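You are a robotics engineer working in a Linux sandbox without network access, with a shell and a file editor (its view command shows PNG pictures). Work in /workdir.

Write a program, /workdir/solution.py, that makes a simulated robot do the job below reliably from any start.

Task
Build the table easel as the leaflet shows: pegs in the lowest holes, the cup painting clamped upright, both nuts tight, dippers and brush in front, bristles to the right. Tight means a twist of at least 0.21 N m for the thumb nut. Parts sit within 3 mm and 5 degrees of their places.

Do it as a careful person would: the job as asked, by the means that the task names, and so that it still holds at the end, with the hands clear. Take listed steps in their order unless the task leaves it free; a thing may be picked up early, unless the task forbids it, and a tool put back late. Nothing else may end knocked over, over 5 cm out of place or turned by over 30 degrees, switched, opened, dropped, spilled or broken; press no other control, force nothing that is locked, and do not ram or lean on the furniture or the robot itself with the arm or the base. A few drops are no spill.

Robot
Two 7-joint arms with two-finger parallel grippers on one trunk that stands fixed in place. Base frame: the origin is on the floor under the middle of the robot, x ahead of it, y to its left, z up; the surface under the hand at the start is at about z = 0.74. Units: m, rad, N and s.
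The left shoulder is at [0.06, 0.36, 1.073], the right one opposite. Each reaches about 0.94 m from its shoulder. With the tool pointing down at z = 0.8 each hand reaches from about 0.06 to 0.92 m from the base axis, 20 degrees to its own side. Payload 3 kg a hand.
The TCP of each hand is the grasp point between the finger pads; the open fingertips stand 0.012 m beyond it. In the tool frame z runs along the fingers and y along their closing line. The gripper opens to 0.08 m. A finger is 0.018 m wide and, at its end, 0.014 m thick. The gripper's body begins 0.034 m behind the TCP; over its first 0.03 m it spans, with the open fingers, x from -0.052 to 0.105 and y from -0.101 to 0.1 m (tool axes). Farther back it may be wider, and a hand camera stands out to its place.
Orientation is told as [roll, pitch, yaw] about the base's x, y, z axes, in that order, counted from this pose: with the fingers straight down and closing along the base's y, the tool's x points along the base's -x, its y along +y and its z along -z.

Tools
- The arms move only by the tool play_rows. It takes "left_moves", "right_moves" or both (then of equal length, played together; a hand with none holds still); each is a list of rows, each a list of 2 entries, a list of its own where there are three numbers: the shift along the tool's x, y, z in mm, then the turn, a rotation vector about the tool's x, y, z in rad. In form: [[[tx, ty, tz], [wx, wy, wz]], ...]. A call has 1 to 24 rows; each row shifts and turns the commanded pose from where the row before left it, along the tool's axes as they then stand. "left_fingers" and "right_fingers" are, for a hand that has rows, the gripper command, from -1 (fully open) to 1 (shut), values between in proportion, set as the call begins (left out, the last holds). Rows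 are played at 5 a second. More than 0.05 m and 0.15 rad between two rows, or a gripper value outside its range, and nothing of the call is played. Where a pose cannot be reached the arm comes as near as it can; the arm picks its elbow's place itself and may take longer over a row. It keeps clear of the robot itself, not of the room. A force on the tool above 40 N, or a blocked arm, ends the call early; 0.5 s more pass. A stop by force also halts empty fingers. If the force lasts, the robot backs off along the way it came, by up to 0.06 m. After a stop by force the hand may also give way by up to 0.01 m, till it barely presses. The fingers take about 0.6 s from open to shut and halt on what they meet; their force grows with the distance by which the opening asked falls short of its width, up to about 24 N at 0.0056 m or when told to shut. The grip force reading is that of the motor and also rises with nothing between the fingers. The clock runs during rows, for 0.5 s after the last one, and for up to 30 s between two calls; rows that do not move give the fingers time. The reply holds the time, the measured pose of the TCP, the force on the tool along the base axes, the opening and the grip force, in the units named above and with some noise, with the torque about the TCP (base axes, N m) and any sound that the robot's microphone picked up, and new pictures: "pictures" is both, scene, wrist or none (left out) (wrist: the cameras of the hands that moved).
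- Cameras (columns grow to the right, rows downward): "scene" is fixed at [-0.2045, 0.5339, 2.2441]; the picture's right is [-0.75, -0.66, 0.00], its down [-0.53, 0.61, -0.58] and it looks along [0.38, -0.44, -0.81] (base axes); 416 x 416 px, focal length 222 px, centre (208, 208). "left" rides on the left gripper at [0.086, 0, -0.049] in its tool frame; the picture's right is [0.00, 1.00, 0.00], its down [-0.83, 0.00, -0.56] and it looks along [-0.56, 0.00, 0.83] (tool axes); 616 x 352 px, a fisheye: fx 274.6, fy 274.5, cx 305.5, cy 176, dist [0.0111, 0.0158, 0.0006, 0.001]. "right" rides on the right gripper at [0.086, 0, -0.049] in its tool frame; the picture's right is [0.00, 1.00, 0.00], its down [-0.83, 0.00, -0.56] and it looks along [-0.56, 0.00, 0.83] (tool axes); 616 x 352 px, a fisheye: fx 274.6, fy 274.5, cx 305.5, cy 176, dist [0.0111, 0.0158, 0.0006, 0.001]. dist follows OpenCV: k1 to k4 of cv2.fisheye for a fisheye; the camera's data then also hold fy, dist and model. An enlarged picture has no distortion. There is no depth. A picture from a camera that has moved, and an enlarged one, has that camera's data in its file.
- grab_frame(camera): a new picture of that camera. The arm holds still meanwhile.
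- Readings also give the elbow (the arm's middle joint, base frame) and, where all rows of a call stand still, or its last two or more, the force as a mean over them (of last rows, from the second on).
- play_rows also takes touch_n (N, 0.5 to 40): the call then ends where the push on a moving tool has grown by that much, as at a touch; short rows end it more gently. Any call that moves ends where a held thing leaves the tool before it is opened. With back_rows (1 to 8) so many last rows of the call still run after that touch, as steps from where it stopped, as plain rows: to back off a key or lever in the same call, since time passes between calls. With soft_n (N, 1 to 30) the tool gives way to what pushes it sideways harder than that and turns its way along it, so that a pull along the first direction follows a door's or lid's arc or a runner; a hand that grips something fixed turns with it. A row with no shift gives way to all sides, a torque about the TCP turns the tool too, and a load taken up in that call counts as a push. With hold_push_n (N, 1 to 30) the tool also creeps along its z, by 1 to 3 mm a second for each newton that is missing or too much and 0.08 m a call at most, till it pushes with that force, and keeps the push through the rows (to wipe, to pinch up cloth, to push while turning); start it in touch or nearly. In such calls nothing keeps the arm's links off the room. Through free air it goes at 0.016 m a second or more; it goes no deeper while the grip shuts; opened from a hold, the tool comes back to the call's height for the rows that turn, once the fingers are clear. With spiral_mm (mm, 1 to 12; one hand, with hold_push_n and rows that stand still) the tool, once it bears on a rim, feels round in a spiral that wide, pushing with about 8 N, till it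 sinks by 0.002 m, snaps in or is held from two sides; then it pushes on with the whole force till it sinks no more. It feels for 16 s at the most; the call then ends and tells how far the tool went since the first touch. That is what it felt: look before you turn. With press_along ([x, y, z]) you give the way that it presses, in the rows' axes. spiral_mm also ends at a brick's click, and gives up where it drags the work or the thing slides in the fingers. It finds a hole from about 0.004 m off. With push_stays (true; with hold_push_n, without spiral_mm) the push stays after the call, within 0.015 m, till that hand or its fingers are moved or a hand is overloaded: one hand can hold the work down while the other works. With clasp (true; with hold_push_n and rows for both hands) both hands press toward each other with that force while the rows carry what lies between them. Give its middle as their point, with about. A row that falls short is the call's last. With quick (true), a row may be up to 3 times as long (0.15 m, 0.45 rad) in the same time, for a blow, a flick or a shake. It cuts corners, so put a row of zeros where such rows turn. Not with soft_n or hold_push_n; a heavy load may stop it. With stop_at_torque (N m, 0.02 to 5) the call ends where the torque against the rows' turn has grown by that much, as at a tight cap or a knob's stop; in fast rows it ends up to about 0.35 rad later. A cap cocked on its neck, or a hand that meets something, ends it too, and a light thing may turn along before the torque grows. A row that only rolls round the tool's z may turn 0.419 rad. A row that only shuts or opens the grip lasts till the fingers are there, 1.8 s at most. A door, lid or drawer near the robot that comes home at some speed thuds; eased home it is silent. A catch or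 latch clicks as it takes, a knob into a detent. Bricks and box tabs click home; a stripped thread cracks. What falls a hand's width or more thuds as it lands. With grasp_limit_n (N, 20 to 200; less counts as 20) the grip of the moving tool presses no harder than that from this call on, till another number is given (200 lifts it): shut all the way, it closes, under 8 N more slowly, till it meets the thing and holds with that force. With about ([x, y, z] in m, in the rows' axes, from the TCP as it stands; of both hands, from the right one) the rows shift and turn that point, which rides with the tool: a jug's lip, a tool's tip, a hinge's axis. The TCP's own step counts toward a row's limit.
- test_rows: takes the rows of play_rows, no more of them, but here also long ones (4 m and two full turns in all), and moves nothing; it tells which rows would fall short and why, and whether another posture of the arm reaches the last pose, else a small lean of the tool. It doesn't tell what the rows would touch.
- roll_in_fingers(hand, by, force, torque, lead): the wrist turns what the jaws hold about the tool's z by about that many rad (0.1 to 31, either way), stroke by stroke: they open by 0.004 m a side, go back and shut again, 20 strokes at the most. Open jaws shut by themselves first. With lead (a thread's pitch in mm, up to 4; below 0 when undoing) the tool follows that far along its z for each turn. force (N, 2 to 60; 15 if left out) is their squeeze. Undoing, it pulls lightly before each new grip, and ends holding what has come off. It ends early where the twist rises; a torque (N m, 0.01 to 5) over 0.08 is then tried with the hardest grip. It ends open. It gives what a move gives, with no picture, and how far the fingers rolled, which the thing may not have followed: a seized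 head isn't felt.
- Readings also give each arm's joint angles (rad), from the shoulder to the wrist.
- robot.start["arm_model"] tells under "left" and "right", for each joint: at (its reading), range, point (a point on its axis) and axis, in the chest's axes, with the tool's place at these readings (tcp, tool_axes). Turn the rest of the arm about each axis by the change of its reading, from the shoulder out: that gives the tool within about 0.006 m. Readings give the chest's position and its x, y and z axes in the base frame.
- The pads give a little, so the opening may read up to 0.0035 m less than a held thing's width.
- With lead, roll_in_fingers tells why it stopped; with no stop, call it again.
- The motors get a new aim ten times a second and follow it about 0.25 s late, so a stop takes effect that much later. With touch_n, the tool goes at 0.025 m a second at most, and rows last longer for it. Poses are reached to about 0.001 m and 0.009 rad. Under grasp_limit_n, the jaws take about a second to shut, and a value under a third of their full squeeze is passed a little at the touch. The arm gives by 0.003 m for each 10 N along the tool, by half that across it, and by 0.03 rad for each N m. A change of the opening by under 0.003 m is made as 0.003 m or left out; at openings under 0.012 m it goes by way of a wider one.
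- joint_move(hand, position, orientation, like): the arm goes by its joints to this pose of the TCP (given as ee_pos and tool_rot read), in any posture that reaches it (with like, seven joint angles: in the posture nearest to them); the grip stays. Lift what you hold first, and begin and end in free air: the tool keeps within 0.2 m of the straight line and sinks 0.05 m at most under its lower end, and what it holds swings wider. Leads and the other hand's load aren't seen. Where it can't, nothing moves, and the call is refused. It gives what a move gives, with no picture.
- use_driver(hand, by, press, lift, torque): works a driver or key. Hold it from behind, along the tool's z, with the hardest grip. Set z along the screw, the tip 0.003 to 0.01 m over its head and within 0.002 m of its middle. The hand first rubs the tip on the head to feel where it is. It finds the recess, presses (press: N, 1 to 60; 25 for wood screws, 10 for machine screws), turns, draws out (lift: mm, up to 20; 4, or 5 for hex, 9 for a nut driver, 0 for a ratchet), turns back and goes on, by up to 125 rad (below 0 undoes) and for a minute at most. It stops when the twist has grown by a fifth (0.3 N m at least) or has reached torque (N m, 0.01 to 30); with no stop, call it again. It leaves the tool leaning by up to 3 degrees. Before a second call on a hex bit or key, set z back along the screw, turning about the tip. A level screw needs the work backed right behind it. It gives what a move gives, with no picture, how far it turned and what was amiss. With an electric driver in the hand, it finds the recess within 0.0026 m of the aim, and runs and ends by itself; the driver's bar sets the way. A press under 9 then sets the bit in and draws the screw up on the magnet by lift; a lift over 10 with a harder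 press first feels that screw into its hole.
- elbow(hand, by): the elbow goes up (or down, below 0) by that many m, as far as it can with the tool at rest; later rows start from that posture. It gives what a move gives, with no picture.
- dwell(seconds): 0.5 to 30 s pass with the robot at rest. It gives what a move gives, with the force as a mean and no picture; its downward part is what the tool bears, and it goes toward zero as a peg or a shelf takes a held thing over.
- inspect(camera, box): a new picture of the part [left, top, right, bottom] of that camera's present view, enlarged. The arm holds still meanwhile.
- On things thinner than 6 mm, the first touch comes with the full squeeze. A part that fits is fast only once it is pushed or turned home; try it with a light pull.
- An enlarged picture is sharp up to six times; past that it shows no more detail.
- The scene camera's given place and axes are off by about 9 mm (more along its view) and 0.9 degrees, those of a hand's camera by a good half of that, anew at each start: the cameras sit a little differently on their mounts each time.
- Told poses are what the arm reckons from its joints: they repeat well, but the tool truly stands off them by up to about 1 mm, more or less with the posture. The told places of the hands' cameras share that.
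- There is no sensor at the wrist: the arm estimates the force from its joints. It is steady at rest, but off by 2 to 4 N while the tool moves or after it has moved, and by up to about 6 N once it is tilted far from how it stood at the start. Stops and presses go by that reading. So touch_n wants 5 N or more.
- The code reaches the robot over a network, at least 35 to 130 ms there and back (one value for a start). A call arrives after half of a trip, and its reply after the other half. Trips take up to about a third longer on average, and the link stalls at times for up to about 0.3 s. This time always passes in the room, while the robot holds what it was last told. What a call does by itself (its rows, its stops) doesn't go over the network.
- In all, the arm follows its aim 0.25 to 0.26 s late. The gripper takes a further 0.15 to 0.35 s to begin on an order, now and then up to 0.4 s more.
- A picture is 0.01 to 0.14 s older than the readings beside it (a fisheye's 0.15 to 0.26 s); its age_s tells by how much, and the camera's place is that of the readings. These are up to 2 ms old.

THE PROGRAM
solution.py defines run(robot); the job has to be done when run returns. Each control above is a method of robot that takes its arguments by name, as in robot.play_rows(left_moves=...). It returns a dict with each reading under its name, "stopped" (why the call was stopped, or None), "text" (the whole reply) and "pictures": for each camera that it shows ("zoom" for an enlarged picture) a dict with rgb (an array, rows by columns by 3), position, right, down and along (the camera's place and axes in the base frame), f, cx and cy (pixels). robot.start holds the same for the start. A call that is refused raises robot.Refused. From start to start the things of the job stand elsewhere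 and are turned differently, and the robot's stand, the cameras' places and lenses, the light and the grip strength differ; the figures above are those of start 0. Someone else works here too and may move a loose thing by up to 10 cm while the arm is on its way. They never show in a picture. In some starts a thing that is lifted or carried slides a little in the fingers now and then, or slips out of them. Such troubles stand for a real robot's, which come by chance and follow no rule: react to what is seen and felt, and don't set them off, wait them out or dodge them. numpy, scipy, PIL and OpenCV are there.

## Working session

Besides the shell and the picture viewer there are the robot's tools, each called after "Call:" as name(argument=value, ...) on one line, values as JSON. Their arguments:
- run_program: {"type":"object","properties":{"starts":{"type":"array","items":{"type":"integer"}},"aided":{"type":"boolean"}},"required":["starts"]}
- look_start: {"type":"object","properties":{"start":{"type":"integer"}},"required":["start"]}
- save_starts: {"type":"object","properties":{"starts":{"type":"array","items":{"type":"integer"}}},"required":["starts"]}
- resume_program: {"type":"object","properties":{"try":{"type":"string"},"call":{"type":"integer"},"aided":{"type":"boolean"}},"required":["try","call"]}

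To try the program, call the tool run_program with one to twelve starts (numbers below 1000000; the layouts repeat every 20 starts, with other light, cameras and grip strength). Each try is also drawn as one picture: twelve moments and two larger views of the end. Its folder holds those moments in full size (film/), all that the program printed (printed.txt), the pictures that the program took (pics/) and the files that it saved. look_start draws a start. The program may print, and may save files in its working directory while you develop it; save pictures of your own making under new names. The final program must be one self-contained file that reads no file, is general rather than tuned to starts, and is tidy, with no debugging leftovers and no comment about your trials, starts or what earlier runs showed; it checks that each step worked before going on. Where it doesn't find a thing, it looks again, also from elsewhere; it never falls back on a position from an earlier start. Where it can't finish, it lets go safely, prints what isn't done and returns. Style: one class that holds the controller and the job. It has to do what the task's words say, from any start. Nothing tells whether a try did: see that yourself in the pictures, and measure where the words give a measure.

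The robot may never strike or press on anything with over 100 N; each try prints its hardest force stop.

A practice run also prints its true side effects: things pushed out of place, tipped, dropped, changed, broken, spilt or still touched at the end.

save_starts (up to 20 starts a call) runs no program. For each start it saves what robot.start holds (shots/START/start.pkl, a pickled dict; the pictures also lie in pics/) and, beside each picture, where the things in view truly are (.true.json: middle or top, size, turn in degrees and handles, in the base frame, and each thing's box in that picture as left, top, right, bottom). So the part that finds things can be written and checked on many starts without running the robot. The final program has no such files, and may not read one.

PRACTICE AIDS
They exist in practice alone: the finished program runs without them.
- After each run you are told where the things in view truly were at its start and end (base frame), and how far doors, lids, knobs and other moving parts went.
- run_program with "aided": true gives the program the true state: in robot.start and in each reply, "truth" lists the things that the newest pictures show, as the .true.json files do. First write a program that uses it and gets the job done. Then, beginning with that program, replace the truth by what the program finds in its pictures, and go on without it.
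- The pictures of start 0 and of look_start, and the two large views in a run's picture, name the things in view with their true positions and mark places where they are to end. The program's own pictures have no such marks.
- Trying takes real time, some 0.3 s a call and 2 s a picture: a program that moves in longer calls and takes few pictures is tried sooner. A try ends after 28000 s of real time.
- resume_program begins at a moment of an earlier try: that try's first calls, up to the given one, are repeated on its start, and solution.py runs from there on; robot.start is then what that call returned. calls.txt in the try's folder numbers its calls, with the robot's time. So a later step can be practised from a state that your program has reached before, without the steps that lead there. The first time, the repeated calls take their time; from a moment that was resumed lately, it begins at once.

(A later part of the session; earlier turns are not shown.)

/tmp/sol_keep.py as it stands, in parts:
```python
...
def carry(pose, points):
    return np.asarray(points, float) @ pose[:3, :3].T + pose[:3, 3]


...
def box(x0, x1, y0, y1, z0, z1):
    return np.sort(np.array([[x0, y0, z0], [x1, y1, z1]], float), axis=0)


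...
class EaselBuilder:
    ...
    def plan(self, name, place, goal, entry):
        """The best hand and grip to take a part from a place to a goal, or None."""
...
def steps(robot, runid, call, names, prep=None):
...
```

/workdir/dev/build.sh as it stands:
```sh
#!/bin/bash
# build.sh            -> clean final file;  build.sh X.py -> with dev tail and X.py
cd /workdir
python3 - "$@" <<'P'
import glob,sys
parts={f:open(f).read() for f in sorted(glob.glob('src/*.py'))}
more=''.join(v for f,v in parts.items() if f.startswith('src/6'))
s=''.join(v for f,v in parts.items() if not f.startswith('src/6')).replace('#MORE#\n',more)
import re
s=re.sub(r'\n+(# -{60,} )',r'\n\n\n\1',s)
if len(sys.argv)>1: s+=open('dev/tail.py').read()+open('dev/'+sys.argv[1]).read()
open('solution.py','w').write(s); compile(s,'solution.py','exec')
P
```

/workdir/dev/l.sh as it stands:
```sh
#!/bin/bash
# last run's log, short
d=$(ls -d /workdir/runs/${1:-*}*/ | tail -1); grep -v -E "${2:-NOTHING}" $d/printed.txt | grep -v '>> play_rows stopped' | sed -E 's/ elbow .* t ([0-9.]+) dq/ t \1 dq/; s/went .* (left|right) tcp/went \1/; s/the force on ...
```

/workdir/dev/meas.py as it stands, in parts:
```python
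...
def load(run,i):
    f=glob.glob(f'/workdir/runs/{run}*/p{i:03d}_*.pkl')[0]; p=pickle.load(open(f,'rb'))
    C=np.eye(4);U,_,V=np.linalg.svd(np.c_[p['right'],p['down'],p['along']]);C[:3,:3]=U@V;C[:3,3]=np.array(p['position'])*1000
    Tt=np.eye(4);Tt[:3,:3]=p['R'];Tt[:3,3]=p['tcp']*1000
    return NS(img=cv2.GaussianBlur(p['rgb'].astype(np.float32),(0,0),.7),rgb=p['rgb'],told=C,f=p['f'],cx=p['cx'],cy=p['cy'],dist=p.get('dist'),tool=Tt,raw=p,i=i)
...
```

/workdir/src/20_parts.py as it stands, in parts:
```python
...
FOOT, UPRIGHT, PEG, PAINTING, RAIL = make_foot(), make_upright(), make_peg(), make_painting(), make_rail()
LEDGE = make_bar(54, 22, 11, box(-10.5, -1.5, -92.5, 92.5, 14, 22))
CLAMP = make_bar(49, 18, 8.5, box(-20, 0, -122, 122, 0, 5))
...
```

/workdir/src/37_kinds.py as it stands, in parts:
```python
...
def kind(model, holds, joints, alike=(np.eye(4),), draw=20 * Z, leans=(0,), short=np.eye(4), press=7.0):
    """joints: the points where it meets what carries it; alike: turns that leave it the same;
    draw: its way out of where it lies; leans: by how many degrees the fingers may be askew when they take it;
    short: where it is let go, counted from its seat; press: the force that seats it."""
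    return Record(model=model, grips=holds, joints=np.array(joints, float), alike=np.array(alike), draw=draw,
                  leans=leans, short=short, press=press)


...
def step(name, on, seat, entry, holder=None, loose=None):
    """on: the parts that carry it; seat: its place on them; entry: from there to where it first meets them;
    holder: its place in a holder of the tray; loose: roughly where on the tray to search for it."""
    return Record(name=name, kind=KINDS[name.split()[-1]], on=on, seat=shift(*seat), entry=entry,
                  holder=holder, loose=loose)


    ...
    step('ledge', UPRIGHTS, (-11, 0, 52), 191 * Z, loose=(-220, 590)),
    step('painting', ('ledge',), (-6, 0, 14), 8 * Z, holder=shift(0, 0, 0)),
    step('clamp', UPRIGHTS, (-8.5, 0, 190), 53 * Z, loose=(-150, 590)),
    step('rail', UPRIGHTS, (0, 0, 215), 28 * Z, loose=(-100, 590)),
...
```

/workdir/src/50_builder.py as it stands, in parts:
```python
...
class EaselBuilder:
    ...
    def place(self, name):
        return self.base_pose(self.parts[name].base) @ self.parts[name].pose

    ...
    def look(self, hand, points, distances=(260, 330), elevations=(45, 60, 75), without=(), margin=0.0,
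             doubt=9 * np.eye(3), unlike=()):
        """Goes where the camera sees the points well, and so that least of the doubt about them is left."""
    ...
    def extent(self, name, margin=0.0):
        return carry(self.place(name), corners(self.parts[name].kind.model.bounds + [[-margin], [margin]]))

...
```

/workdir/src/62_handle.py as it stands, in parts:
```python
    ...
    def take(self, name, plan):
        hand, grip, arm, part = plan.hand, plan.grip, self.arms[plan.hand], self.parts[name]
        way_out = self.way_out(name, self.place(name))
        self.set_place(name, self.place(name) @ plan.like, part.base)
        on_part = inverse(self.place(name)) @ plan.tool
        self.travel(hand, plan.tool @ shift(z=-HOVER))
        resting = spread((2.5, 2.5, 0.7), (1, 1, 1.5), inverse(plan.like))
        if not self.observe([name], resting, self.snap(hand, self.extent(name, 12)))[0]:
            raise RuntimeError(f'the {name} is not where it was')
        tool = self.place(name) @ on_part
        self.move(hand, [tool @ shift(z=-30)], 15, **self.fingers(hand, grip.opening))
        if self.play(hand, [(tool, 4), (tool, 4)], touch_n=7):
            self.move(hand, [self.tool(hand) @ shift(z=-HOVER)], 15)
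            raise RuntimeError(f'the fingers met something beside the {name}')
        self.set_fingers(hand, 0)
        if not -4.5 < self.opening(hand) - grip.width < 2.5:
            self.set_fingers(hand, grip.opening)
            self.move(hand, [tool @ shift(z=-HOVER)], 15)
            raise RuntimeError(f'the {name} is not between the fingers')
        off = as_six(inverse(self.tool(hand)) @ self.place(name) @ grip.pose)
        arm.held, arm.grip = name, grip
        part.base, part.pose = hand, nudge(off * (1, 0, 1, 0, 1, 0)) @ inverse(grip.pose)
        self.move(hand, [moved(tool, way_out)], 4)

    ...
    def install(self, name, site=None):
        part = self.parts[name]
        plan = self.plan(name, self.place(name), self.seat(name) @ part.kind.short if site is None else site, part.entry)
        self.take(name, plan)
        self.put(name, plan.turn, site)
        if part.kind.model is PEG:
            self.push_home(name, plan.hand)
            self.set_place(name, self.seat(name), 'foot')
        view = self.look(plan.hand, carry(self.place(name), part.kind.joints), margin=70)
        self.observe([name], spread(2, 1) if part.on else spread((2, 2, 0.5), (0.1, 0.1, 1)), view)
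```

```bash
cd /workdir; cat dev/fake.py dev/v.py; ls runs | tail -8; ls shots | head -30; python3 - <<'E'
import json,glob
for f in sorted(glob.glob('shots/3/pics/*scene*.true.json')+glob.glob('shots/3/*scene*.true.json')):
    d=json.load(open(f))
    for t in (d if isinstance(d,list) else d.get('things',d)):
        print(t)
E
```

```text
import subprocess,pickle,json,glob
subprocess.run('cp /workdir/solution.py /tmp/sol_keep.py; /workdir/dev/build.sh; cp /workdir/solution.py /tmp/sol_clean.py; cp /tmp/sol_keep.py /workdir/solution.py',shell=True)
exec(compile(open('/tmp/sol_clean.py').read(),'/tmp/sol_clean.py','exec'))
np.set_printoptions(precision=2,suppress=True,linewidth=220)
def show(T): return f"{T[:3,3]} {Rotation.from_matrix(T[:3,:3]).as_euler('xyz',degrees=True)}"
def truth(s):
    out={}
    for h in('scene','left','right'):
        for t in json.load(open(f'/workdir/shots/{s}/pics/000_{h}.true.json'))['things']: out[(t['name'],tuple(t['centre']))]=t
    return list(out.values())
def fake(s):
    b=EaselBuilder(Record(start=pickle.load(open(f'/workdir/shots/{s}/start.pkl','rb'))));tr=truth(s)
    g=lambda n:[t for t in tr if t['name']==n]
    P=lambda t:shift(t['centre'][0]*1000,t['centre'][1]*1000,752)@spin(Z,t['yaw']+90)
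    p=g('small cup painting')[0];u=g('easel upright')[0];b.tray=P(p)
    for n,part in b.parts.items():
        if part.holder is not None: b.set_place(n,b.tray@part.holder,None)
    for n,k in(('foot','easel foot'),('ledge','dark easel ledge'),('clamp','easel clamp bar'),('rail','easel head rail')): b.set_place(n,P(g(k)[0]),None)
    for n,k in(('nut','thumb nut'),('dipper','small steel dipper')):
        for side,t in zip(('right','left'),sorted(g(k),key=lambda t:-t['centre'][1])): b.set_place(f'{side} {n}',P(t),None)
    return b
def dry(b,easel,verbose=False):
    keep={n:(p.pose,p.base) for n,p in b.parts.items()};out={}
    for n,p in b.parts.items():
        goal=easel if n=='foot' else b.seat(n)
        pl=b.plan(n,b.place(n),goal@p.kind.short,p.entry if n!='foot' else 10*Z)
        out[n]=pl;b.set_place(n,goal,None)
        if verbose and pl: print(n,pl.hand,'%.1f'%pl.cost,show(pl.tool@DOWN),'|',show(goal@pl.turn@pl.grip.pose@DOWN))
    for n,p in b.parts.items(): p.pose,p.base=keep[n]
    return out
NAMES=['body1','body2','blackbox','stalk','link7','bump','camera','wrist1','wrist2','forearm','disc']+['fing']*6
def why(b,hand,name,tools,opening):
    arm=b.arms[hand];best=[]
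    mv=np.hstack([arm_solids(arm,tools),solids(tools,finger_blocks(opening))])
    obs={n:solids(b.place(n),p.kind.model.blocks)[0] for n,p in b.parts.items() if n!=name and p.pose is not None}
    obs['tray']=solids(b.tray,TRAY.blocks)[0];obs['room']=solids(b.tray,ROOM_BLOCKS)[0]
    for k in range(mv.shape[1]):
        for n,o in obs.items():
            c=clearance(mv[:,k:k+1],o).min()
            if c<(3 if k>10 else 10): best.append((round(c,1),NAMES[k],n))
    return f"strain {strain(arm,tools).max():.2f} "+str([(float(a),x,y) for a,x,y in sorted(best)[:4]])
def upto(b,easel,name):
    for n,p in b.parts.items():
        if n==name: break
        b.set_place(n,easel if n=='foot' else b.seat(n),None)
def state(run,call):
    b=EaselBuilder.__new__(EaselBuilder);d,_,_=pickle.load(open(glob.glob(f'/workdir/runs/{run}*/state_{call:04d}.pkl')[0],'rb'));vars(b).update(d)
    for item in LEAFLET: vars(b.parts[item.name]).update(vars(item))
    return b
def lv(run,i):
    d=pickle.load(open(glob.glob(f'/workdir/runs/{run}*/v{i:03d}.pkl')[0],'rb'));v=Record(**d)
    v.image=d['image'].astype(np.float32)/255;return v
"""python3 dev/v.py RUN 'idx list' cols cell [nofit|crop|name]  -> /tmp/a.png with the fits drawn"""
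import sys
exec(open('/workdir/dev/off.py').read())
def lv(run,i):
    d=pickle.load(open(glob.glob(f'/workdir/runs/{run}*/v{i:03d}.pkl')[0],'rb'));v=Record(**d)
    v.image=d['image'].astype(np.float32)/255;v.rgb=(v.image**2*255);return v
def drawv(v,fits,k=2,crop=False):
    im=cv2.resize(np.ascontiguousarray((v.image[...,::-1]**1.5*255).astype(np.uint8)),None,fx=k,fy=k,interpolation=cv2.INTER_CUBIC);A=[]
    for f in fits:
        u,n,_,_=outline(globals()[f['name']],f['pose'],v,f.get('cover',()))
        if not len(u): continue
        s,o=edge_profile(v,u,n,5);s=widened(s,o,.8)[0][:,10];A.append(u)
        for a,b in zip(u,s): cv2.circle(im,tuple(np.round((a+.5)*k-.5).astype(int)),1,(0,255,0) if b>.4 else (0,0,255),-1)
    if crop and A:
        A=np.vstack(A)*k;lo=np.maximum(A.min(0)-40,0).astype(int);hi=(A.max(0)+40).astype(int);im=im[lo[1]:hi[1],lo[0]:hi[0]]
    return np.ascontiguousarray(im)
if __name__=='__main__' and len(sys.argv)>2:
    a=sys.argv;idx=list(eval(a[2]));mode=a[5] if len(a)>5 else ''
    ims=[]
    for i in idx:
        v=lv(a[1],i);F=[] if mode=='nofit' else v.fits
        if len(F)>6: F=[f for f in F if f['score']>.55]
        ims.append(drawv(v,F,2,mode=='crop'))
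    sheet(ims,int(a[3]) if len(a)>3 else 3,int(a[4]) if len(a)>4 else 616,labels=[f'v{i}' for i in idx])
018_start3
019_start3
020_start3
021_start3
022_start3
023_start3
024_start3
025_start3
0
1
10
11
12
13
14
15
16
17
18
19
2
3
4
5
6
7
8
9
{'name': 'easel foot', 'centre': [0.693, -0.003, 0.771], 'size': [0.24, 0.16, 0.039], 'yaw': 88.0, 'tilt': 0, 'foot_top_z': [0.752, 0.791], 'box': [143, 202, 173, 227]}
{'name': 'easel upright', 'centre': [0.889, 0.367, 0.877], 'size': [0.024, 0.016, 0.243], 'yaw': -91.0, 'tilt': 0, 'foot_top_z': [0.756, 0.999], 'box': [87, 209, 102, 229]}
{'name': 'ledge peg', 'centre': [0.808, -0.192, 0.768], 'size': [0.014, 0.014, 0.038], 'yaw': -91.0, 'tilt': 93, 'foot_top_z': [0.76, 0.775]}
{'name': 'thick washer', 'centre': [0.806, -0.322, 0.763], 'size': [0.022, 0.022, 0.003], 'yaw': -91.0, 'tilt': 0, 'foot_top_z': [0.762, 0.765]}
{'name': 'small steel dipper', 'centre': [0.721, -0.321, 0.767], 'size': [0.036, 0.036, 0.03], 'yaw': -91.0, 'tilt': 0, 'foot_top_z': [0.752, 0.782]}
{'name': 'easel upright', 'centre': [0.887, 0.267, 0.877], 'size': [0.024, 0.016, 0.243], 'yaw': -91.0, 'tilt': 0, 'foot_top_z': [0.756, 0.999], 'box': [101, 202, 114, 222]}
{'name': 'ledge peg', 'centre': [0.807, -0.252, 0.768], 'size': [0.014, 0.014, 0.038], 'yaw': -91.0, 'tilt': 93, 'foot_top_z': [0.76, 0.775]}
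{'name': 'thick washer', 'centre': [0.806, -0.382, 0.763], 'size': [0.022, 0.022, 0.003], 'yaw': -91.0, 'tilt': 0, 'foot_top_z': [0.762, 0.765]}
{'name': 'small steel dipper', 'centre': [0.721, -0.381, 0.767], 'size': [0.036, 0.036, 0.03], 'yaw': -91.0, 'tilt': 0, 'foot_top_z': [0.752, 0.782]}
{'name': 'dark easel ledge', 'centre': [0.599, 0.353, 0.76], 'size': [0.244, 0.054, 0.022], 'yaw': -87.0, 'tilt': 15, 'foot_top_z': [0.74, 0.779], 'box': [105, 256, 116, 267]}
{'name': 'small cup painting', 'centre': [0.891, -0.293, 0.817], 'size': [0.18, 0.004, 0.13], 'yaw': -91.0, 'tilt': 0, 'foot_top_z': [0.752, 0.882], 'box': [158, 175, 176, 192]}
{'name': 'easel clamp bar', 'centre': [0.745, 0.331, 0.761], 'size': [0.244, 0.049, 0.018], 'yaw': 85.0, 'tilt': 0, 'foot_top_z': [0.752, 0.77], 'box': [97, 231, 120, 250]}
{'name': 'easel head rail', 'centre': [0.821, 0.303, 0.758], 'size': [0.236, 0.024, 0.012], 'yaw': -91.0, 'tilt': 0, 'foot_top_z': [0.752, 0.764], 'box': [98, 224, 121, 240]}
{'name': 'black study brush', 'centre': [0.642, -0.28, 0.768], 'size': [0.22, 0.011, 0.009], 'yaw': -91.0, 'tilt': 0, 'foot_top_z': [0.764, 0.773]}
{'name': 'thumb nut', 'centre': [0.706, -0.18, 0.76], 'size': [0.028, 0.028, 0.016], 'yaw': 99.0, 'tilt': 0, 'foot_top_z': [0.752, 0.768]}
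{'name': 'thumb nut', 'centre': [0.708, -0.258, 0.76], 'size': [0.028, 0.028, 0.016], 'yaw': -137.0, 'tilt': 0, 'foot_top_z': [0.752, 0.768]}
```

```bash
cd /workdir; dev/l.sh 025 'fit v' 220 | tail -70; ls runs/025*/ | head -50
```

```text
[181]    went left [ 581.  433. 1034.] tw -35 lean 0.15 t 334.7 dq 0.05
[182]    detect [0.8  0.59 0.41 0.4  0.39 0.36]
[182] found ledge [569.22 352.04 740.  ] [ 0.    0.   -5.49]
[182] TAKE ledge left 24.5 [566.54 324.17 765.5 ] [  0.    -0.   -95.49] opening 66
[183]    went left [566. 324. 820.] tw -46 lean 0.00 t 337.9 dq 0.01
[184]    obs ledge [567.95 351.62 740.21] [-0.13 -0.02 -5.44]
[185]    play left {'left_fingers': -0.6499999999999999} to [565.29 323.87 795.78] err [ 0.41 -0.07  0.22] [-2.04 -6.76  0.06] F [1.9 0.3 1.3] w 65.5
[186]    play left {'touch_n': 7} to [565.29 323.8  765.78] err [ 0.31 -0.    0.72] [-0.04 -6.76  0.07] F [-0.1  0.1  0.6] w 65.5
[187]    fingers left 0 53.699999999999996 23.4 F [-0.5 -0.1  1.1]
[188]    play left {} to [565.29 323.8  795.78] err [ 0.01 -0.3   0.12] [-2.04 -7.76  0.06] F [ 1.2 -1.2 -0.9] w 53.7
[188] PUT ledge
[189]    went right [ 460. -360. 1103.] tw -45 lean 0.00 t 348.3 dq 0.0
[191]    went left [ 714.  -12. 1051.] tw 13 lean 0.01 t 354.2 dq 0.04
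[192]    play left {} to [ 714.02  -12.18 1036.85] err [-0.12  0.28  0.45] [-2.73 -2.87 -3.93] F [-0.1 -1.6 -0.7] w 53.7
[192]    gap [3.35 3.64 4.17] off [ -0.01   0.23 201.37]
[193]    went right [ 561. -132. 1108.] tw -25 lean 0.29 t 357.7 dq 0.02
[194]    obs ledge [ 699.71   14.32 1013.34] [-0.72 -0.18 29.19]
[194]    obs right upright [757.27 -72.64 757.01] [-0.25 -0.41 28.9 ]
[194]    obs left upright [664.29 104.23 757.72] [-0.49 -0.05 29.15]
[194]    gap [1.77 1.7  0.79] off [  1.59   2.14 204.03]
[197]    went right [ 764. -187. 1108.] tw 60 lean 0.65 t 364.6 dq 0.16
[198]    obs ledge [ 699.64   14.08 1013.14] [-0.21 -0.03 29.13]
[198]    obs right upright [758.3  -71.83 756.42] [-0.17  0.23 28.9 ]
[198]    obs left upright [663.23 103.32 758.24] [-0.28 -0.28 29.14]
[198]    gap [0.36 0.61 0.55] off [  0.59   2.96 203.83]
[199]    play left {} to [ 714.89  -15.2  1032.59] err [-0.29 -0.1   0.61] [-0.14  0.29 -1.61] F [ 0.  -1.1 -0.4] w 53.7
[200]    slide left {} by [ 0.35  0.08 -4.62] left [ 0.15  0.08 -0.22] F [ 1.  -1.3 -0.1] w 53.7
[201]    slide left {'touch_n': 6} by [ 0.17  0.06 -9.22] left [-0.53 -0.34 -0.02] F [ 0.8 -1.5  0.5] w 53.7
[203]    STOP stopped in row 24 (left hand): touch
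[203]    slide left {'touch_n': 7.0} by [  -0.1    -0.94 -190.12] left [ 0.7   0.56 -4.22] F [ 1.9 -0.1  2.3] w 53.7
[204]    fingers left 66 65.8 0.0 F [ 2.1 -1.   1.6]
[205]    slide left {} by [  0.16   1.23 215.86] left [ 0.26 -0.07  0.56] F [-0.4 -0.6  0.8] w 65.8
[206]    went left [686.  57. 980.] tw 12 lean 0.03 t 388.5 dq 0.05
[207]    fingers left 80.0 79.8 0.1 F [ 1.4 -0.9  0.4]
[208]    obs ledge [700.73   9.19 808.39] [-0.01 -0.49 28.82]
[208]   off seat [-0.93 -1.05 -0.94  0.22 -0.47 -0.22]
[208] === STATE ledge robot time 389.7 real 74
[208] TAKE painting right 12.9 [ 891.63 -292.23  879.73] [ 16.    10.   -90.27] opening 20
[209]    went right [ 876. -302.  932.] tw -140 lean 0.16 t 395.5 dq 0.03
[210]    obs painting [ 890.87 -293.5   751.97] [ 0.2  -0.2  -0.08]
[211]    play right {'right_fingers': 0.5} to [ 880.68 -299.88  908.05] err [ 0.32  0.08 -0.05] [ 1.16 -0.73  1.96] F [-0.4  1.9  2.2] w 19.8
[212]    play right {'touch_n': 7} to [ 889.05 -294.78  879.7 ] err [-0.55  0.08  0.9 ] [ 1.16 -0.73  1.96] F [-2.4  1.8  1.7] w 19.8
[213]    fingers right 0 6.3 23.2 F [-3.5  1.9  1. ]
[214]    play right {} to [ 889.05 -294.78  911.7 ] err [0.15 0.18 1.  ] [ 1.16 -0.73  1.96] F [-1.2  1.8 -0.7] w 3.5
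[214] PUT painting
[216]    went left [ 460.  360. 1103.] tw 45 lean 0.00 t 407.5 dq 0.01
[219]    went right [694.   6. 985.] tw -134 lean 0.18 t 414.3 dq 0.01
[220]    play right {} to [694.62   4.96 969.69] err [0.08 1.34 0.91] [-1.34  1.82 -4.96] F [ 0.1 -0.3  0.8] w 3.2
[221]    obs painting [696.03   6.08 840.62] [-0.71 -0.77 28.81]
[221]    obs ledge [700.61   9.55 808.38] [ 0.01 -0.5  28.96]
[221]    gap [1.87 3.35 2.73] off [ 0.59 -0.81 18.29]
[224]    went left [483.   8. 937.] tw 88 lean 0.51 t 422.5 dq 1.82
[225]    obs painting [694.89   7.78 840.23] [-0.07 -0.76 28.74]
[225]    obs ledge [700.29  10.45 808.16] [ 0.19 -1.03 28.88]
[225]    gap [0.33 0.3  0.34] off [ 0.57  0.38 18.17]
[226]    play right {} to [694.05   4.81 968.41] err [-0.15 -0.61 -0.51] [-4.32 -0.42  1.36] F [-0.1  2.1  1.9] w 3.2
[227]    slide right {} by [-0.28  0.45 -3.5 ] left [ 0.52 -0.45 -0.5 ] F [-0.1  1.9  1.8] w 3.2
[228]    slide right {'touch_n': 6} by [ 0.65 -0.35 -9.5 ] left [ 0.25 -0.65 -0.5 ] F [-0.4  2.2  0.4] w 3.2
[229]    slide right {'touch_n': 7.0} by [ 0.35 -0.57 -7.6 ] left [-0.35  0.83  0.9 ] F [0.6 1.7 0.7] w 3.2
[230]    fingers right 20 20.299999999999997 0.1 F [0.5 1.5 1.1]
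[231]    slide right {} by [-0.97  0.4  38.  ] left [ 0.13  0.1  -0.  ] F [-1.4  2.   1. ] w 20.3
[232]    went right [695.   9. 994.] tw -130 lean 0.33 t 433.7 dq 0.03
[233]    fingers right 80.0 79.5 0.0 F [-1.3  0.2  0.3]
[234]    obs painting [696.4    3.65 815.46] [ 1.09 -3.73 28.94]
[234]   off seat [-0.56 -4.05 -6.57  0.9  -2.7   0.09]
[234] === STATE painting robot time 435.3 real 130
calls.txt
film
film.png
pics
printed.txt
solution.py
state_0208.pkl
state_0234.pkl
v034.pkl
v035.pkl
v036.pkl
v037.pkl
v038.pkl
v039.pkl
v040.pkl
v041.pkl
v042.pkl
```

```bash
cd /workdir; python3 - <<'E'
import re
def sub(f,a,b):
    s=open(f).read(); assert a in s,(f,a); open(f,'w').write(s.replace(a,b))
sub('src/37_kinds.py',"step('painting', ('ledge',), (-6, 0, 14), 8 * Z","step('painting', ('ledge',), (-6, 0, 4), 18 * Z")
sub('src/37_kinds.py',"(-8.5, 0, 190), 53 * Z","(-8.5, 0, 180), 63 * Z")
sub('src/20_parts.py',"box(-10.5, -1.5, -92.5, 92.5, 14, 22)","box(-10.5, -1.5, -92.5, 92.5, 4, 22)")
sub('src/62_handle.py',"view = self.look(plan.hand, carry(self.place(name), part.kind.joints), margin=70)","view = self.look(plan.hand, self.extent(name), (300, 360), (30, 45), [name], margin=25)")
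E
cat > dev/x.py <<'E'
def run(robot):
    steps(robot,'025',208,['painting','clamp','rail'])
E
dev/build.sh x.py
```

```text
(no output)
```

Call:
resume_program(try="025_start3", call=208)

```text
start 3: the program ran to its end; ended at 403 s after 7 calls; force stops 0; side effects: none; picture: runs/026_start3/film.png
truly, at the start (base frame, m): easel foot middle [0.693, -0.003, 0.771], turned 88.0 degrees; easel upright middle [0.889, 0.367, 0.877], turned -91.0 degrees; ledge peg middle [0.808, -0.192, 0.768], turned -91.0 degrees; thick washer middle [0.806, -0.322, 0.763], turned -91.0 degrees; small steel dipper middle [0.721, -0.321, 0.767], turned -91.0 degrees; easel upright middle [0.887, 0.267, 0.877], turned -91.0 degrees; ledge peg middle [0.807, -0.252, 0.768], turned -91.0 degrees; thick washer middle [0.806, -0.382, 0.763], turned -91.0 degrees; small steel dipper middle [0.721, -0.381, 0.767], turned -91.0 degrees; dark easel ledge middle [0.599, 0.353, 0.76], turned -87.0 degrees; small cup painting middle [0.891, -0.293, 0.817], turned -91.0 degrees; easel clamp bar middle [0.745, 0.331, 0.761], turned 85.0 degrees; easel head rail middle [0.821, 0.303, 0.758], turned -91.0 degrees; black study brush middle [0.642, -0.28, 0.768], turned -91.0 degrees; thumb nut middle [0.706, -0.18, 0.76], turned 99.0 degrees; thumb nut middle [0.708, -0.258, 0.76], turned -137.0 degrees
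truly, at the end (base frame, m): easel foot middle [0.68, -0.001, 0.771], turned -61.0 degrees; easel upright middle [0.662, 0.103, 0.878], turned 119.0 degrees; ledge peg middle [0.752, -0.075, 0.801], turned -62.0 degrees; thick washer middle [0.806, -0.322, 0.763], turned -91.0 degrees; small steel dipper middle [0.721, -0.321, 0.767], turned -91.0 degrees; easel upright middle [0.758, -0.072, 0.878], turned -61.0 degrees; ledge peg middle [0.657, 0.1, 0.801], turned -62.0 degrees; thick washer middle [0.805, -0.382, 0.763], turned -91.0 degrees; small steel dipper middle [0.721, -0.381, 0.767], turned -91.0 degrees; dark easel ledge middle [0.701, 0.01, 0.818], turned -61.0 degrees; small cup painting middle [0.89, -0.293, 0.817], turned -91.0 degrees; easel clamp bar middle [0.745, 0.331, 0.761], turned 85.0 degrees; easel head rail middle [0.821, 0.303, 0.758], turned -91.0 degrees; black study brush middle [0.642, -0.28, 0.768], turned -91.0 degrees; thumb nut middle [0.706, -0.18, 0.76], turned 99.0 degrees; thumb nut middle [0.708, -0.258, 0.76], turned -137.0 degrees
[208] TAKE painting right 12.9 [ 891.63 -292.23  879.73] [ 16.    10.   -90.27] opening 20
[209]    went [(764, -187, 1108), (876, -301, 932)] right tcp [ 876. -301.  932.] tw -140 lean 0.16 elbow [ 357. -348. 1209.] side 2 q [0.04 0.89 0.02 1.16 0.19 0.81 1.54] t 395.4 dq 0.03
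[210]    fit v39 PAINTING score 0.88 n 270 change [-2.45 -2.78 -0.72  0.06 -0.09  0.15]
[210]    obs painting [ 890.97 -293.63  751.89] [ 0.15 -0.17 -0.1 ]
[211]    play right {'right_fingers': 0.5} to [ 880.84 -299.88  907.97] err [ 0.06  0.08 -0.57] [4.82 5.94 3.38] F [-0.5  1.3  1.8] w 19.8
[212]    play right {'touch_n': 7} to [ 889.2  -294.81  879.61] err [-0.   -0.19 -0.31] [4.82 5.94 3.38] F [-1.4  3.1  1.1] w 19.8
[213]    fingers right 0 6.5 22.8 F [-3.3  3.   2.1]
[214]    fingers right 20 20.5 0.1 F [-0.7  3.3  1.3]
[215]    play right {} to [ 873.87 -304.11  931.61] err [-0.37  0.01 -0.21] [-0.81  4.54  0.96] F [-1.4  2.2  0. ] w 20.5
[215] Traceback (most recent call last):
  File "solution.py", line 1361, in steps
    for n in names: b.install(n, b.site if n == 'foot' else None)
                    ~~~~~~~~~^^^^^^^^^^^^^^^^^^^^^^^^^^^^^^^^^^^^
  File "solution.py", line 1315, in g
    r = f(self, *a, **k)
  File "solution.py", line 1264, in install
    self.take(name, plan)
    ~~~~~~~~~^^^^^^^^^^^^
  File "solution.py", line 1315, in g
    r = f(self, *a, **k)
  File "solution.py", line 1165, in take
    raise RuntimeError(f'the {name} is not between the fingers')
RuntimeError: the painting is not between the fingers

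[215] === STATE crash robot time 403.4 real 80
```

```bash
cd /workdir; cat > dev/ed.py <<'E'
def sub(f,a,b,n=1):
    f='/workdir/'+f; s=open(f).read(); assert s.count(a)>=1,(f,a); assert n==0 or s.count(a)==n,(f,a,s.count(a)); open(f,'w').write(s.replace(a,b))
E
python3 - <<'E'
exec(open('/workdir/dev/ed.py').read())
sub('src/62_handle.py',"grip.width < 2.5:","grip.width < 5:")
E
dev/build.sh x.py
```

```text
(no output)
```

Call:
resume_program(try="025_start3", call=208)

```text
start 3: the program ran to its end; ended at 490 s after 54 calls; force stops 0; side effects: easel clamp is still touched; picture: runs/027_start3/film.png
truly, at the start (base frame, m): easel foot middle [0.693, -0.003, 0.771], turned 88.0 degrees; easel upright middle [0.889, 0.367, 0.877], turned -91.0 degrees; ledge peg middle [0.808, -0.192, 0.768], turned -91.0 degrees; thick washer middle [0.806, -0.322, 0.763], turned -91.0 degrees; small steel dipper middle [0.721, -0.321, 0.767], turned -91.0 degrees; easel upright middle [0.887, 0.267, 0.877], turned -91.0 degrees; ledge peg middle [0.807, -0.252, 0.768], turned -91.0 degrees; thick washer middle [0.806, -0.382, 0.763], turned -91.0 degrees; small steel dipper middle [0.721, -0.381, 0.767], turned -91.0 degrees; dark easel ledge middle [0.599, 0.353, 0.76], turned -87.0 degrees; small cup painting middle [0.891, -0.293, 0.817], turned -91.0 degrees; easel clamp bar middle [0.745, 0.331, 0.761], turned 85.0 degrees; easel head rail middle [0.821, 0.303, 0.758], turned -91.0 degrees; black study brush middle [0.642, -0.28, 0.768], turned -91.0 degrees; thumb nut middle [0.706, -0.18, 0.76], turned 99.0 degrees; thumb nut middle [0.708, -0.258, 0.76], turned -137.0 degrees
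truly, at the end (base frame, m): easel foot middle [0.68, -0.001, 0.771], turned -61.0 degrees; easel upright middle [0.662, 0.103, 0.878], turned 119.0 degrees; thick washer middle [0.806, -0.322, 0.763], turned -91.0 degrees; small steel dipper middle [0.721, -0.321, 0.767], turned -91.0 degrees; easel upright middle [0.758, -0.072, 0.878], turned -61.0 degrees; thick washer middle [0.806, -0.382, 0.763], turned -91.0 degrees; small steel dipper middle [0.721, -0.381, 0.767], turned -91.0 degrees; dark easel ledge middle [0.701, 0.01, 0.818], turned -61.0 degrees; small cup painting middle [0.691, 0.005, 0.876], turned -61.0 degrees; easel clamp bar middle [0.702, 0.011, 1.017], turned -61.0 degrees; easel head rail middle [0.821, 0.303, 0.758], turned -91.0 degrees; black study brush middle [0.642, -0.28, 0.768], turned -91.0 degrees; thumb nut middle [0.706, -0.18, 0.76], turned 99.0 degrees; thumb nut middle [0.708, -0.258, 0.76], turned -137.0 degrees; easel work board middle [0.77, 0.008, 0.76], turned -91.0 degrees; green painting t-shirt middle [1.062, 0.012, 0.784], its own corners (two of the hem, then the upper outer ends) [[0.968, 0.004, 0.743], [1.072, 0.031, 0.742], [0.981, -0.117, 0.752], [0.993, 0.072, 0.741]], the middle of its top edge [1.172, -0.02, 0.744], 12% lying open
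02.38   14.06 1011.06] [-0.14 -0.19 29.48]
[255]    obs right upright [758.86 -72.04 756.75] [-0.17 -0.4  28.92]
[255]    obs left upright [662.04 103.11 758.11] [-0.08 -0.61 29.14]
[255]    gap [0.37 0.66 0.63] off [ 2.99  2.08 73.7 ]
[256]    went [(765, -188, 1106), (655, -187, 1108)] right tcp [ 655. -188. 1108.] tw 19 lean 0.62 elbow [ 163. -346. 1382.] side 6 q [ 0.1   0.07  0.04  2.01  0.84  0.93 -1.63] t 476.4 dq 0.02
[257]    fit v46 CLAMP score 0.80 n 369 change [ 2.29  2.14  0.86  0.12 -0.38  0.36]
[257]    fit v46 UPRIGHT score 0.86 n 152 change [-0.63 -0.5   0.   -0.08 -0.16  0.24]
[257]    fit v46 UPRIGHT score 0.83 n 122 change [ 0.1  -0.4   0.   -0.04 -0.03  0.01]
[257]    obs clamp [ 702.18   14.13 1011.22] [-0.13 -0.23 29.54]
[257]    obs right upright [759.05 -71.88 756.78] [-0.22 -0.43 28.93]
[257]    obs left upright [662.03 103.26 758.14] [-0.1  -0.6  29.14]
[257]    gap [0.31 0.64 0.6 ] off [ 2.73  1.99 73.82]
[258]    play left {} to [ 708.15   -2.85 1023.76] err [ 0.75  0.05 -0.06] [ 5.07  0.44 -6.47] F [-0.7 -0.2  0. ] w 48.8
[259]    slide left {} by [-0.53 -0.01 -3.9 ] left [ 0.17 -0.41  0.1 ] F [-0.1 -0.9 -0.9] w 48.8
[260]    slide left {'touch_n': 6} by [ 0.26 -0.39 -8.9 ] left [ 0.06 -0.29  0.  ] F [-1.1 -1.8  1.6] w 48.8
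[261]    >> play_rows stopped in row 19 (left hand): the force on the tool changed by as much as was asked; the commanded pose now lies on the row's line, as far along as the tool got
[261]    STOP stopped in row 19 (left hand): the force on the tool changed by as much as was asked; the commanded pose now lies on the row's line, as far along as the tool got
[261]    slide left {'touch_n': 7.0} by [  0.63  -0.17 -62.1 ] left [-0.07  0.13 -8.2 ] F [ 2.5 -1.6  3.4] w 48.8
[262]    slide left {} by [-0.9   0.01 68.93] left [-0.2  -0.39  0.73] F [ 1.6 -0.3  0.3] w 48.8
[262] Traceback (most recent call last):
  File "solution.py", line 1361, in steps
    for n in names: b.install(n, b.site if n == 'foot' else None)
                    ~~~~~~~~~^^^^^^^^^^^^^^^^^^^^^^^^^^^^^^^^^^^^
  File "solution.py", line 1315, in g
    r = f(self, *a, **k)
  File "solution.py", line 1265, in install
    self.put(name, plan.turn, site)
    ~~~~~~~~^^^^^^^^^^^^^^^^^^^^^^^
  File "solution.py", line 1315, in g
    r = f(self, *a, **k)
  File "solution.py", line 1228, in put
    raise RuntimeError(f'the {name} stopped {left:.0f} mm short')
RuntimeError: the clamp stopped 4 mm short

[262] === STATE crash robot time 490.0 real 128
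```

```bash
cd /workdir; dev/l.sh 027 'NOTHING' 200 | head -75; python3 dev/v.py 027 'range(39,47)' 3 616
```

```text
[208] TAKE painting right 12.9 [ 891.63 -292.23  879.73] [ 16.    10.   -90.27] opening 20
[209]    went right [ 877. -302.  932.] tw -140 lean 0.16 t 395.4 dq 0.03
[210]    fit v39 PAINTING score 0.90 n 250 change [-2.7  -2.73 -1.2   0.13 -0.09  0.17]
[210]    obs painting [ 890.79 -293.54  751.78] [ 0.23 -0.21 -0.07]
[211]    play right {'right_fingers': 0.5} to [ 880.55 -299.98  907.85] err [-0.45 -0.02 -0.35] [ 3.46 -3.09  1.38] F [0.2 0.8 2.5] w 19.8
[212]    play right {'touch_n': 7} to [ 888.94 -294.87  879.5 ] err [-0.94 -0.03  0.2 ] [ 3.46 -3.09  1.38] F [-2.4  1.5  1.6] w 19.8
[213]    fingers right 0 6.3 22.9 F [-3.7  1.6  1.3]
[214]    play right {} to [ 888.94 -294.87  911.5 ] err [-0.14 -0.83  1.  ] [ 3.46 -2.13  1.66] F [-1.8  2.   0.1] w 3.5
[214] PUT painting
[216]    went left [ 460.  360. 1103.] tw 45 lean 0.00 t 407.4 dq 0.02
[219]    went right [695.   4. 985.] tw -134 lean 0.17 t 412.7 dq 0.01
[220]    play right {} to [694.67   4.87 969.06] err [ 0.43 -0.27  0.44] [-3.25 -4.79 -0.12] F [0.4 0.5 1.2] w 3.5
[221]    fit v40 PAINTING score 0.96 n 170 change [-0.68 -1.99 -1.52 -0.91 -0.29 -0.19]
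[221]    fit v40 LEDGE score 0.89 n 173 change [-0.6   0.47 -0.55  0.01 -0.28  0.29]
[221]    obs painting [697.06   3.66 840.02] [-1.17 -0.83 28.54]
[221]    obs ledge [700.3    9.31 808.35] [-0.02 -0.54 28.96]
[221]    gap [1.83 3.32 2.71] off [ 0.72 -3.38 27.72]
[224]    went left [483.   6. 938.] tw 88 lean 0.50 t 420.8 dq 1.83
[225]    fit v41 PAINTING score 0.72 n 216 change [ 1.64  0.99 -1.65  0.2   0.07 -0.93]
[225]    fit v41 LEDGE score 0.74 n 512 change [ 1.79  0.14 -1.33 -0.21 -0.68 -0.55]
[225]    obs painting [696.42   4.74 839.81] [-0.88 -0.81 28.45]
[225]    obs ledge [700.28   9.78 808.29] [-0.14 -1.11 28.88]
[225]    gap [0.32 0.3  0.35] off [ 0.8  -2.63 27.63]
[226]    play right {} to [693.38   4.61 968.04] err [ 0.52 -0.91  0.76] [-1.16 -1.9  -2.22] F [0.1 2.  1.2] w 3.5
[227]    slide right {} by [-0.74  1.06 -4.76] left [ 0.26 -0.04 -0.36] F [-0.2  0.6  1.2] w 3.5
[228]    slide right {'touch_n': 6} by [ 0.43  0.03 -9.36] left [-0.37 -0.07  0.74] F [-0.7  1.5  1.8] w 3.5
[229]    slide right {'touch_n': 7.0} by [ -0.06   0.05 -16.36] left [-0.46 -0.15 -3.96] F [-0.8  1.9  7.9] w 3.5
[230]    slide right {} by [-0.04 -0.01  2.01] left [ 0.76 -0.01  1.91] F [-0.3  1.5  4.5] w 3.5
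[231]    fingers right 20 20.5 0.1 F [-0.5  1.3  2.1]
[232]    slide right {} by [-0.94 -0.42 44.53] left [-0.34  0.28  0.33] F [-0.7  1.4  0.4] w 20.5
[235]    went left [ 460.  360. 1103.] tw 45 lean 0.00 t 438.8 dq 0.0
[237]    went right [ 592.   65. 1056.] tw -117 lean 0.17 t 441.4 dq 0.01
[238]    fingers right 80.0 79.8 0.0 F [-1.2  0.5  0.8]
[239]    fit v42 PAINTING score 0.92 n 282 change [ 1.85 -0.6   0.01  0.11 -3.45  0.09]
[239]    obs painting [695.07   7.35 810.76] [ 0.16 -4.26 29.23]
[239]   off seat [ 0.31  0.38 -1.41  0.32 -3.15  0.35]
[239] === STATE painting robot time 442.9 real 67
[239] TAKE clamp left 2.4 [746.75 345.58 767.9 ] [ 0.01 -0.06 84.87] opening 61
[241]    went left [747. 346. 822.] tw 131 lean 0.00 t 448.4 dq 0.01
[242]    fit v43 CLAMP score 0.94 n 225 change [ 0.56  0.22 -0.52  0.02  0.13  0.1 ]
[242]    obs clamp [744.88 330.42 752.73] [ -0.06   0.07 174.96]
[243]    play left {'left_fingers': -0.5249999999999999} to [746.14 345.32 797.75] err [-0.14 -0.42  0.05] [ 3.08 -0.91  4.67] F [ 2.  -0.9  1.1] w 60.7
[244]    play left {'touch_n': 7} to [746.18 345.34 767.75] err [ 0.12 -0.34  1.25] [ 3.08 -0.91  4.67] F [ 1.7 -0.8  1.6] w 60.7
[245]    fingers left 0 48.800000000000004 22.9 F [ 1.5 -0.7  1.6]
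[246]    play left {} to [746.18 345.32 787.75] err [-0.78 -0.12  0.85] [ 3.08 -0.91  4.67] F [ 2.2  0.4 -1.6] w 48.8
[246] PUT clamp
[247]    went right [ 459. -360. 1103.] tw -45 lean 0.01 t 458.7 dq 0.01
[249]    went left [ 710.   -1. 1042.] tw 13 lean 0.00 t 465.5 dq 0.02
[250]    play left {} to [ 709.84   -0.36 1026.63] err [ 0.16  0.86 -0.03] [ 2.22  0.54 -1.14] F [ 0.4 -1.3  1.4] w 48.8
[250]    gap [3.32 3.58 4.09] off [ 0.51  0.68 72.98]
[251]    went right [ 560. -132. 1108.] tw -25 lean 0.30 t 469.0 dq 0.02
[252]    fit v44 CLAMP score 0.79 n 373 change [ 1.48  1.78  0.8  -0.03 -0.25  0.87]
[252]    fit v44 UPRIGHT score 0.72 n 177 change [ 1.1  -0.45  1.23 -0.13 -0.32  0.03]
[252]    fit v44 UPRIGHT score 0.86 n 180 change [-1.83  0.1  -0.01  0.04 -0.29  0.  ]
[252]    obs clamp [ 702.19   14.28 1011.25] [-0.25  0.05 29.32]
[252]    obs right upright [759.15 -72.06 756.54] [-0.18  0.33 28.91]
[252]    obs left upright [662.1  102.86 758.1 ] [-0.19 -0.5  29.14]
[252]    gap [1.82 1.77 0.82] off [ 0.99  2.43 73.95]
[254]    went right [ 765. -188. 1106.] tw 60 lean 0.65 t 473.9 dq 0.05
[255]    fit v45 CLAMP score 0.85 n 306 change [-0.11  1.08  1.42  0.31 -1.03  0.3 ]
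[255]    fit v45 UPRIGHT score 0.89 n 90 change [ 0.2  -1.46  0.06  0.22 -1.17  0.27]
[255]    fit v45 UPRIGHT score 0.85 n 101 change [ 0.64 -2.03  0.06  0.62 -0.58 -0.1 ]
[255]    obs clamp [ 702.38   14.06 1011.06] [-0.14 -0.19 29.48]
[255]    obs right upright [758.86 -72.04 756.75] [-0.17 -0.4  28.92]
[255]    obs left upright [662.04 103.11 758.11] [-0.08 -0.61 29.14]
[255]    gap [0.37 0.66 0.63] off [ 2.99  2.08 73.7 ]
[256]    went right [ 655. -188. 1108.] tw 19 lean 0.62 t 476.4 dq 0.02
[257]    fit v46 CLAMP score 0.80 n 369 change [ 2.29  2.14  0.86  0.12 -0.38  0.36]
[257]    fit v46 UPRIGHT score 0.86 n 152 change [-0.63 -0.5   0.   -0.08 -0.16  0.24]
[257]    fit v46 UPRIGHT score 0.83 n 122 change [ 0.1  -0.4   0.   -0.04 -0.03  0.01]
[257]    obs clamp [ 702.18   14.13 1011.22] [-0.13 -0.23 29.54]
[257]    obs right upright [759.05 -71.88 756.78] [-0.22 -0.43 28.93]
[257]    obs left upright [662.03 103.26 758.14] [-0.1  -0.6  29.14]
[257]    gap [0.31 0.64 0.6 ] off [ 2.73  1.99 73.82]
[258]    play left {} to [ 708.15   -2.85 1023.76] err [ 0.75  0.05 -0.06] [ 5.07  0.44 -6.47] F [-0.7 -0.2  0. ] w 48.8
```

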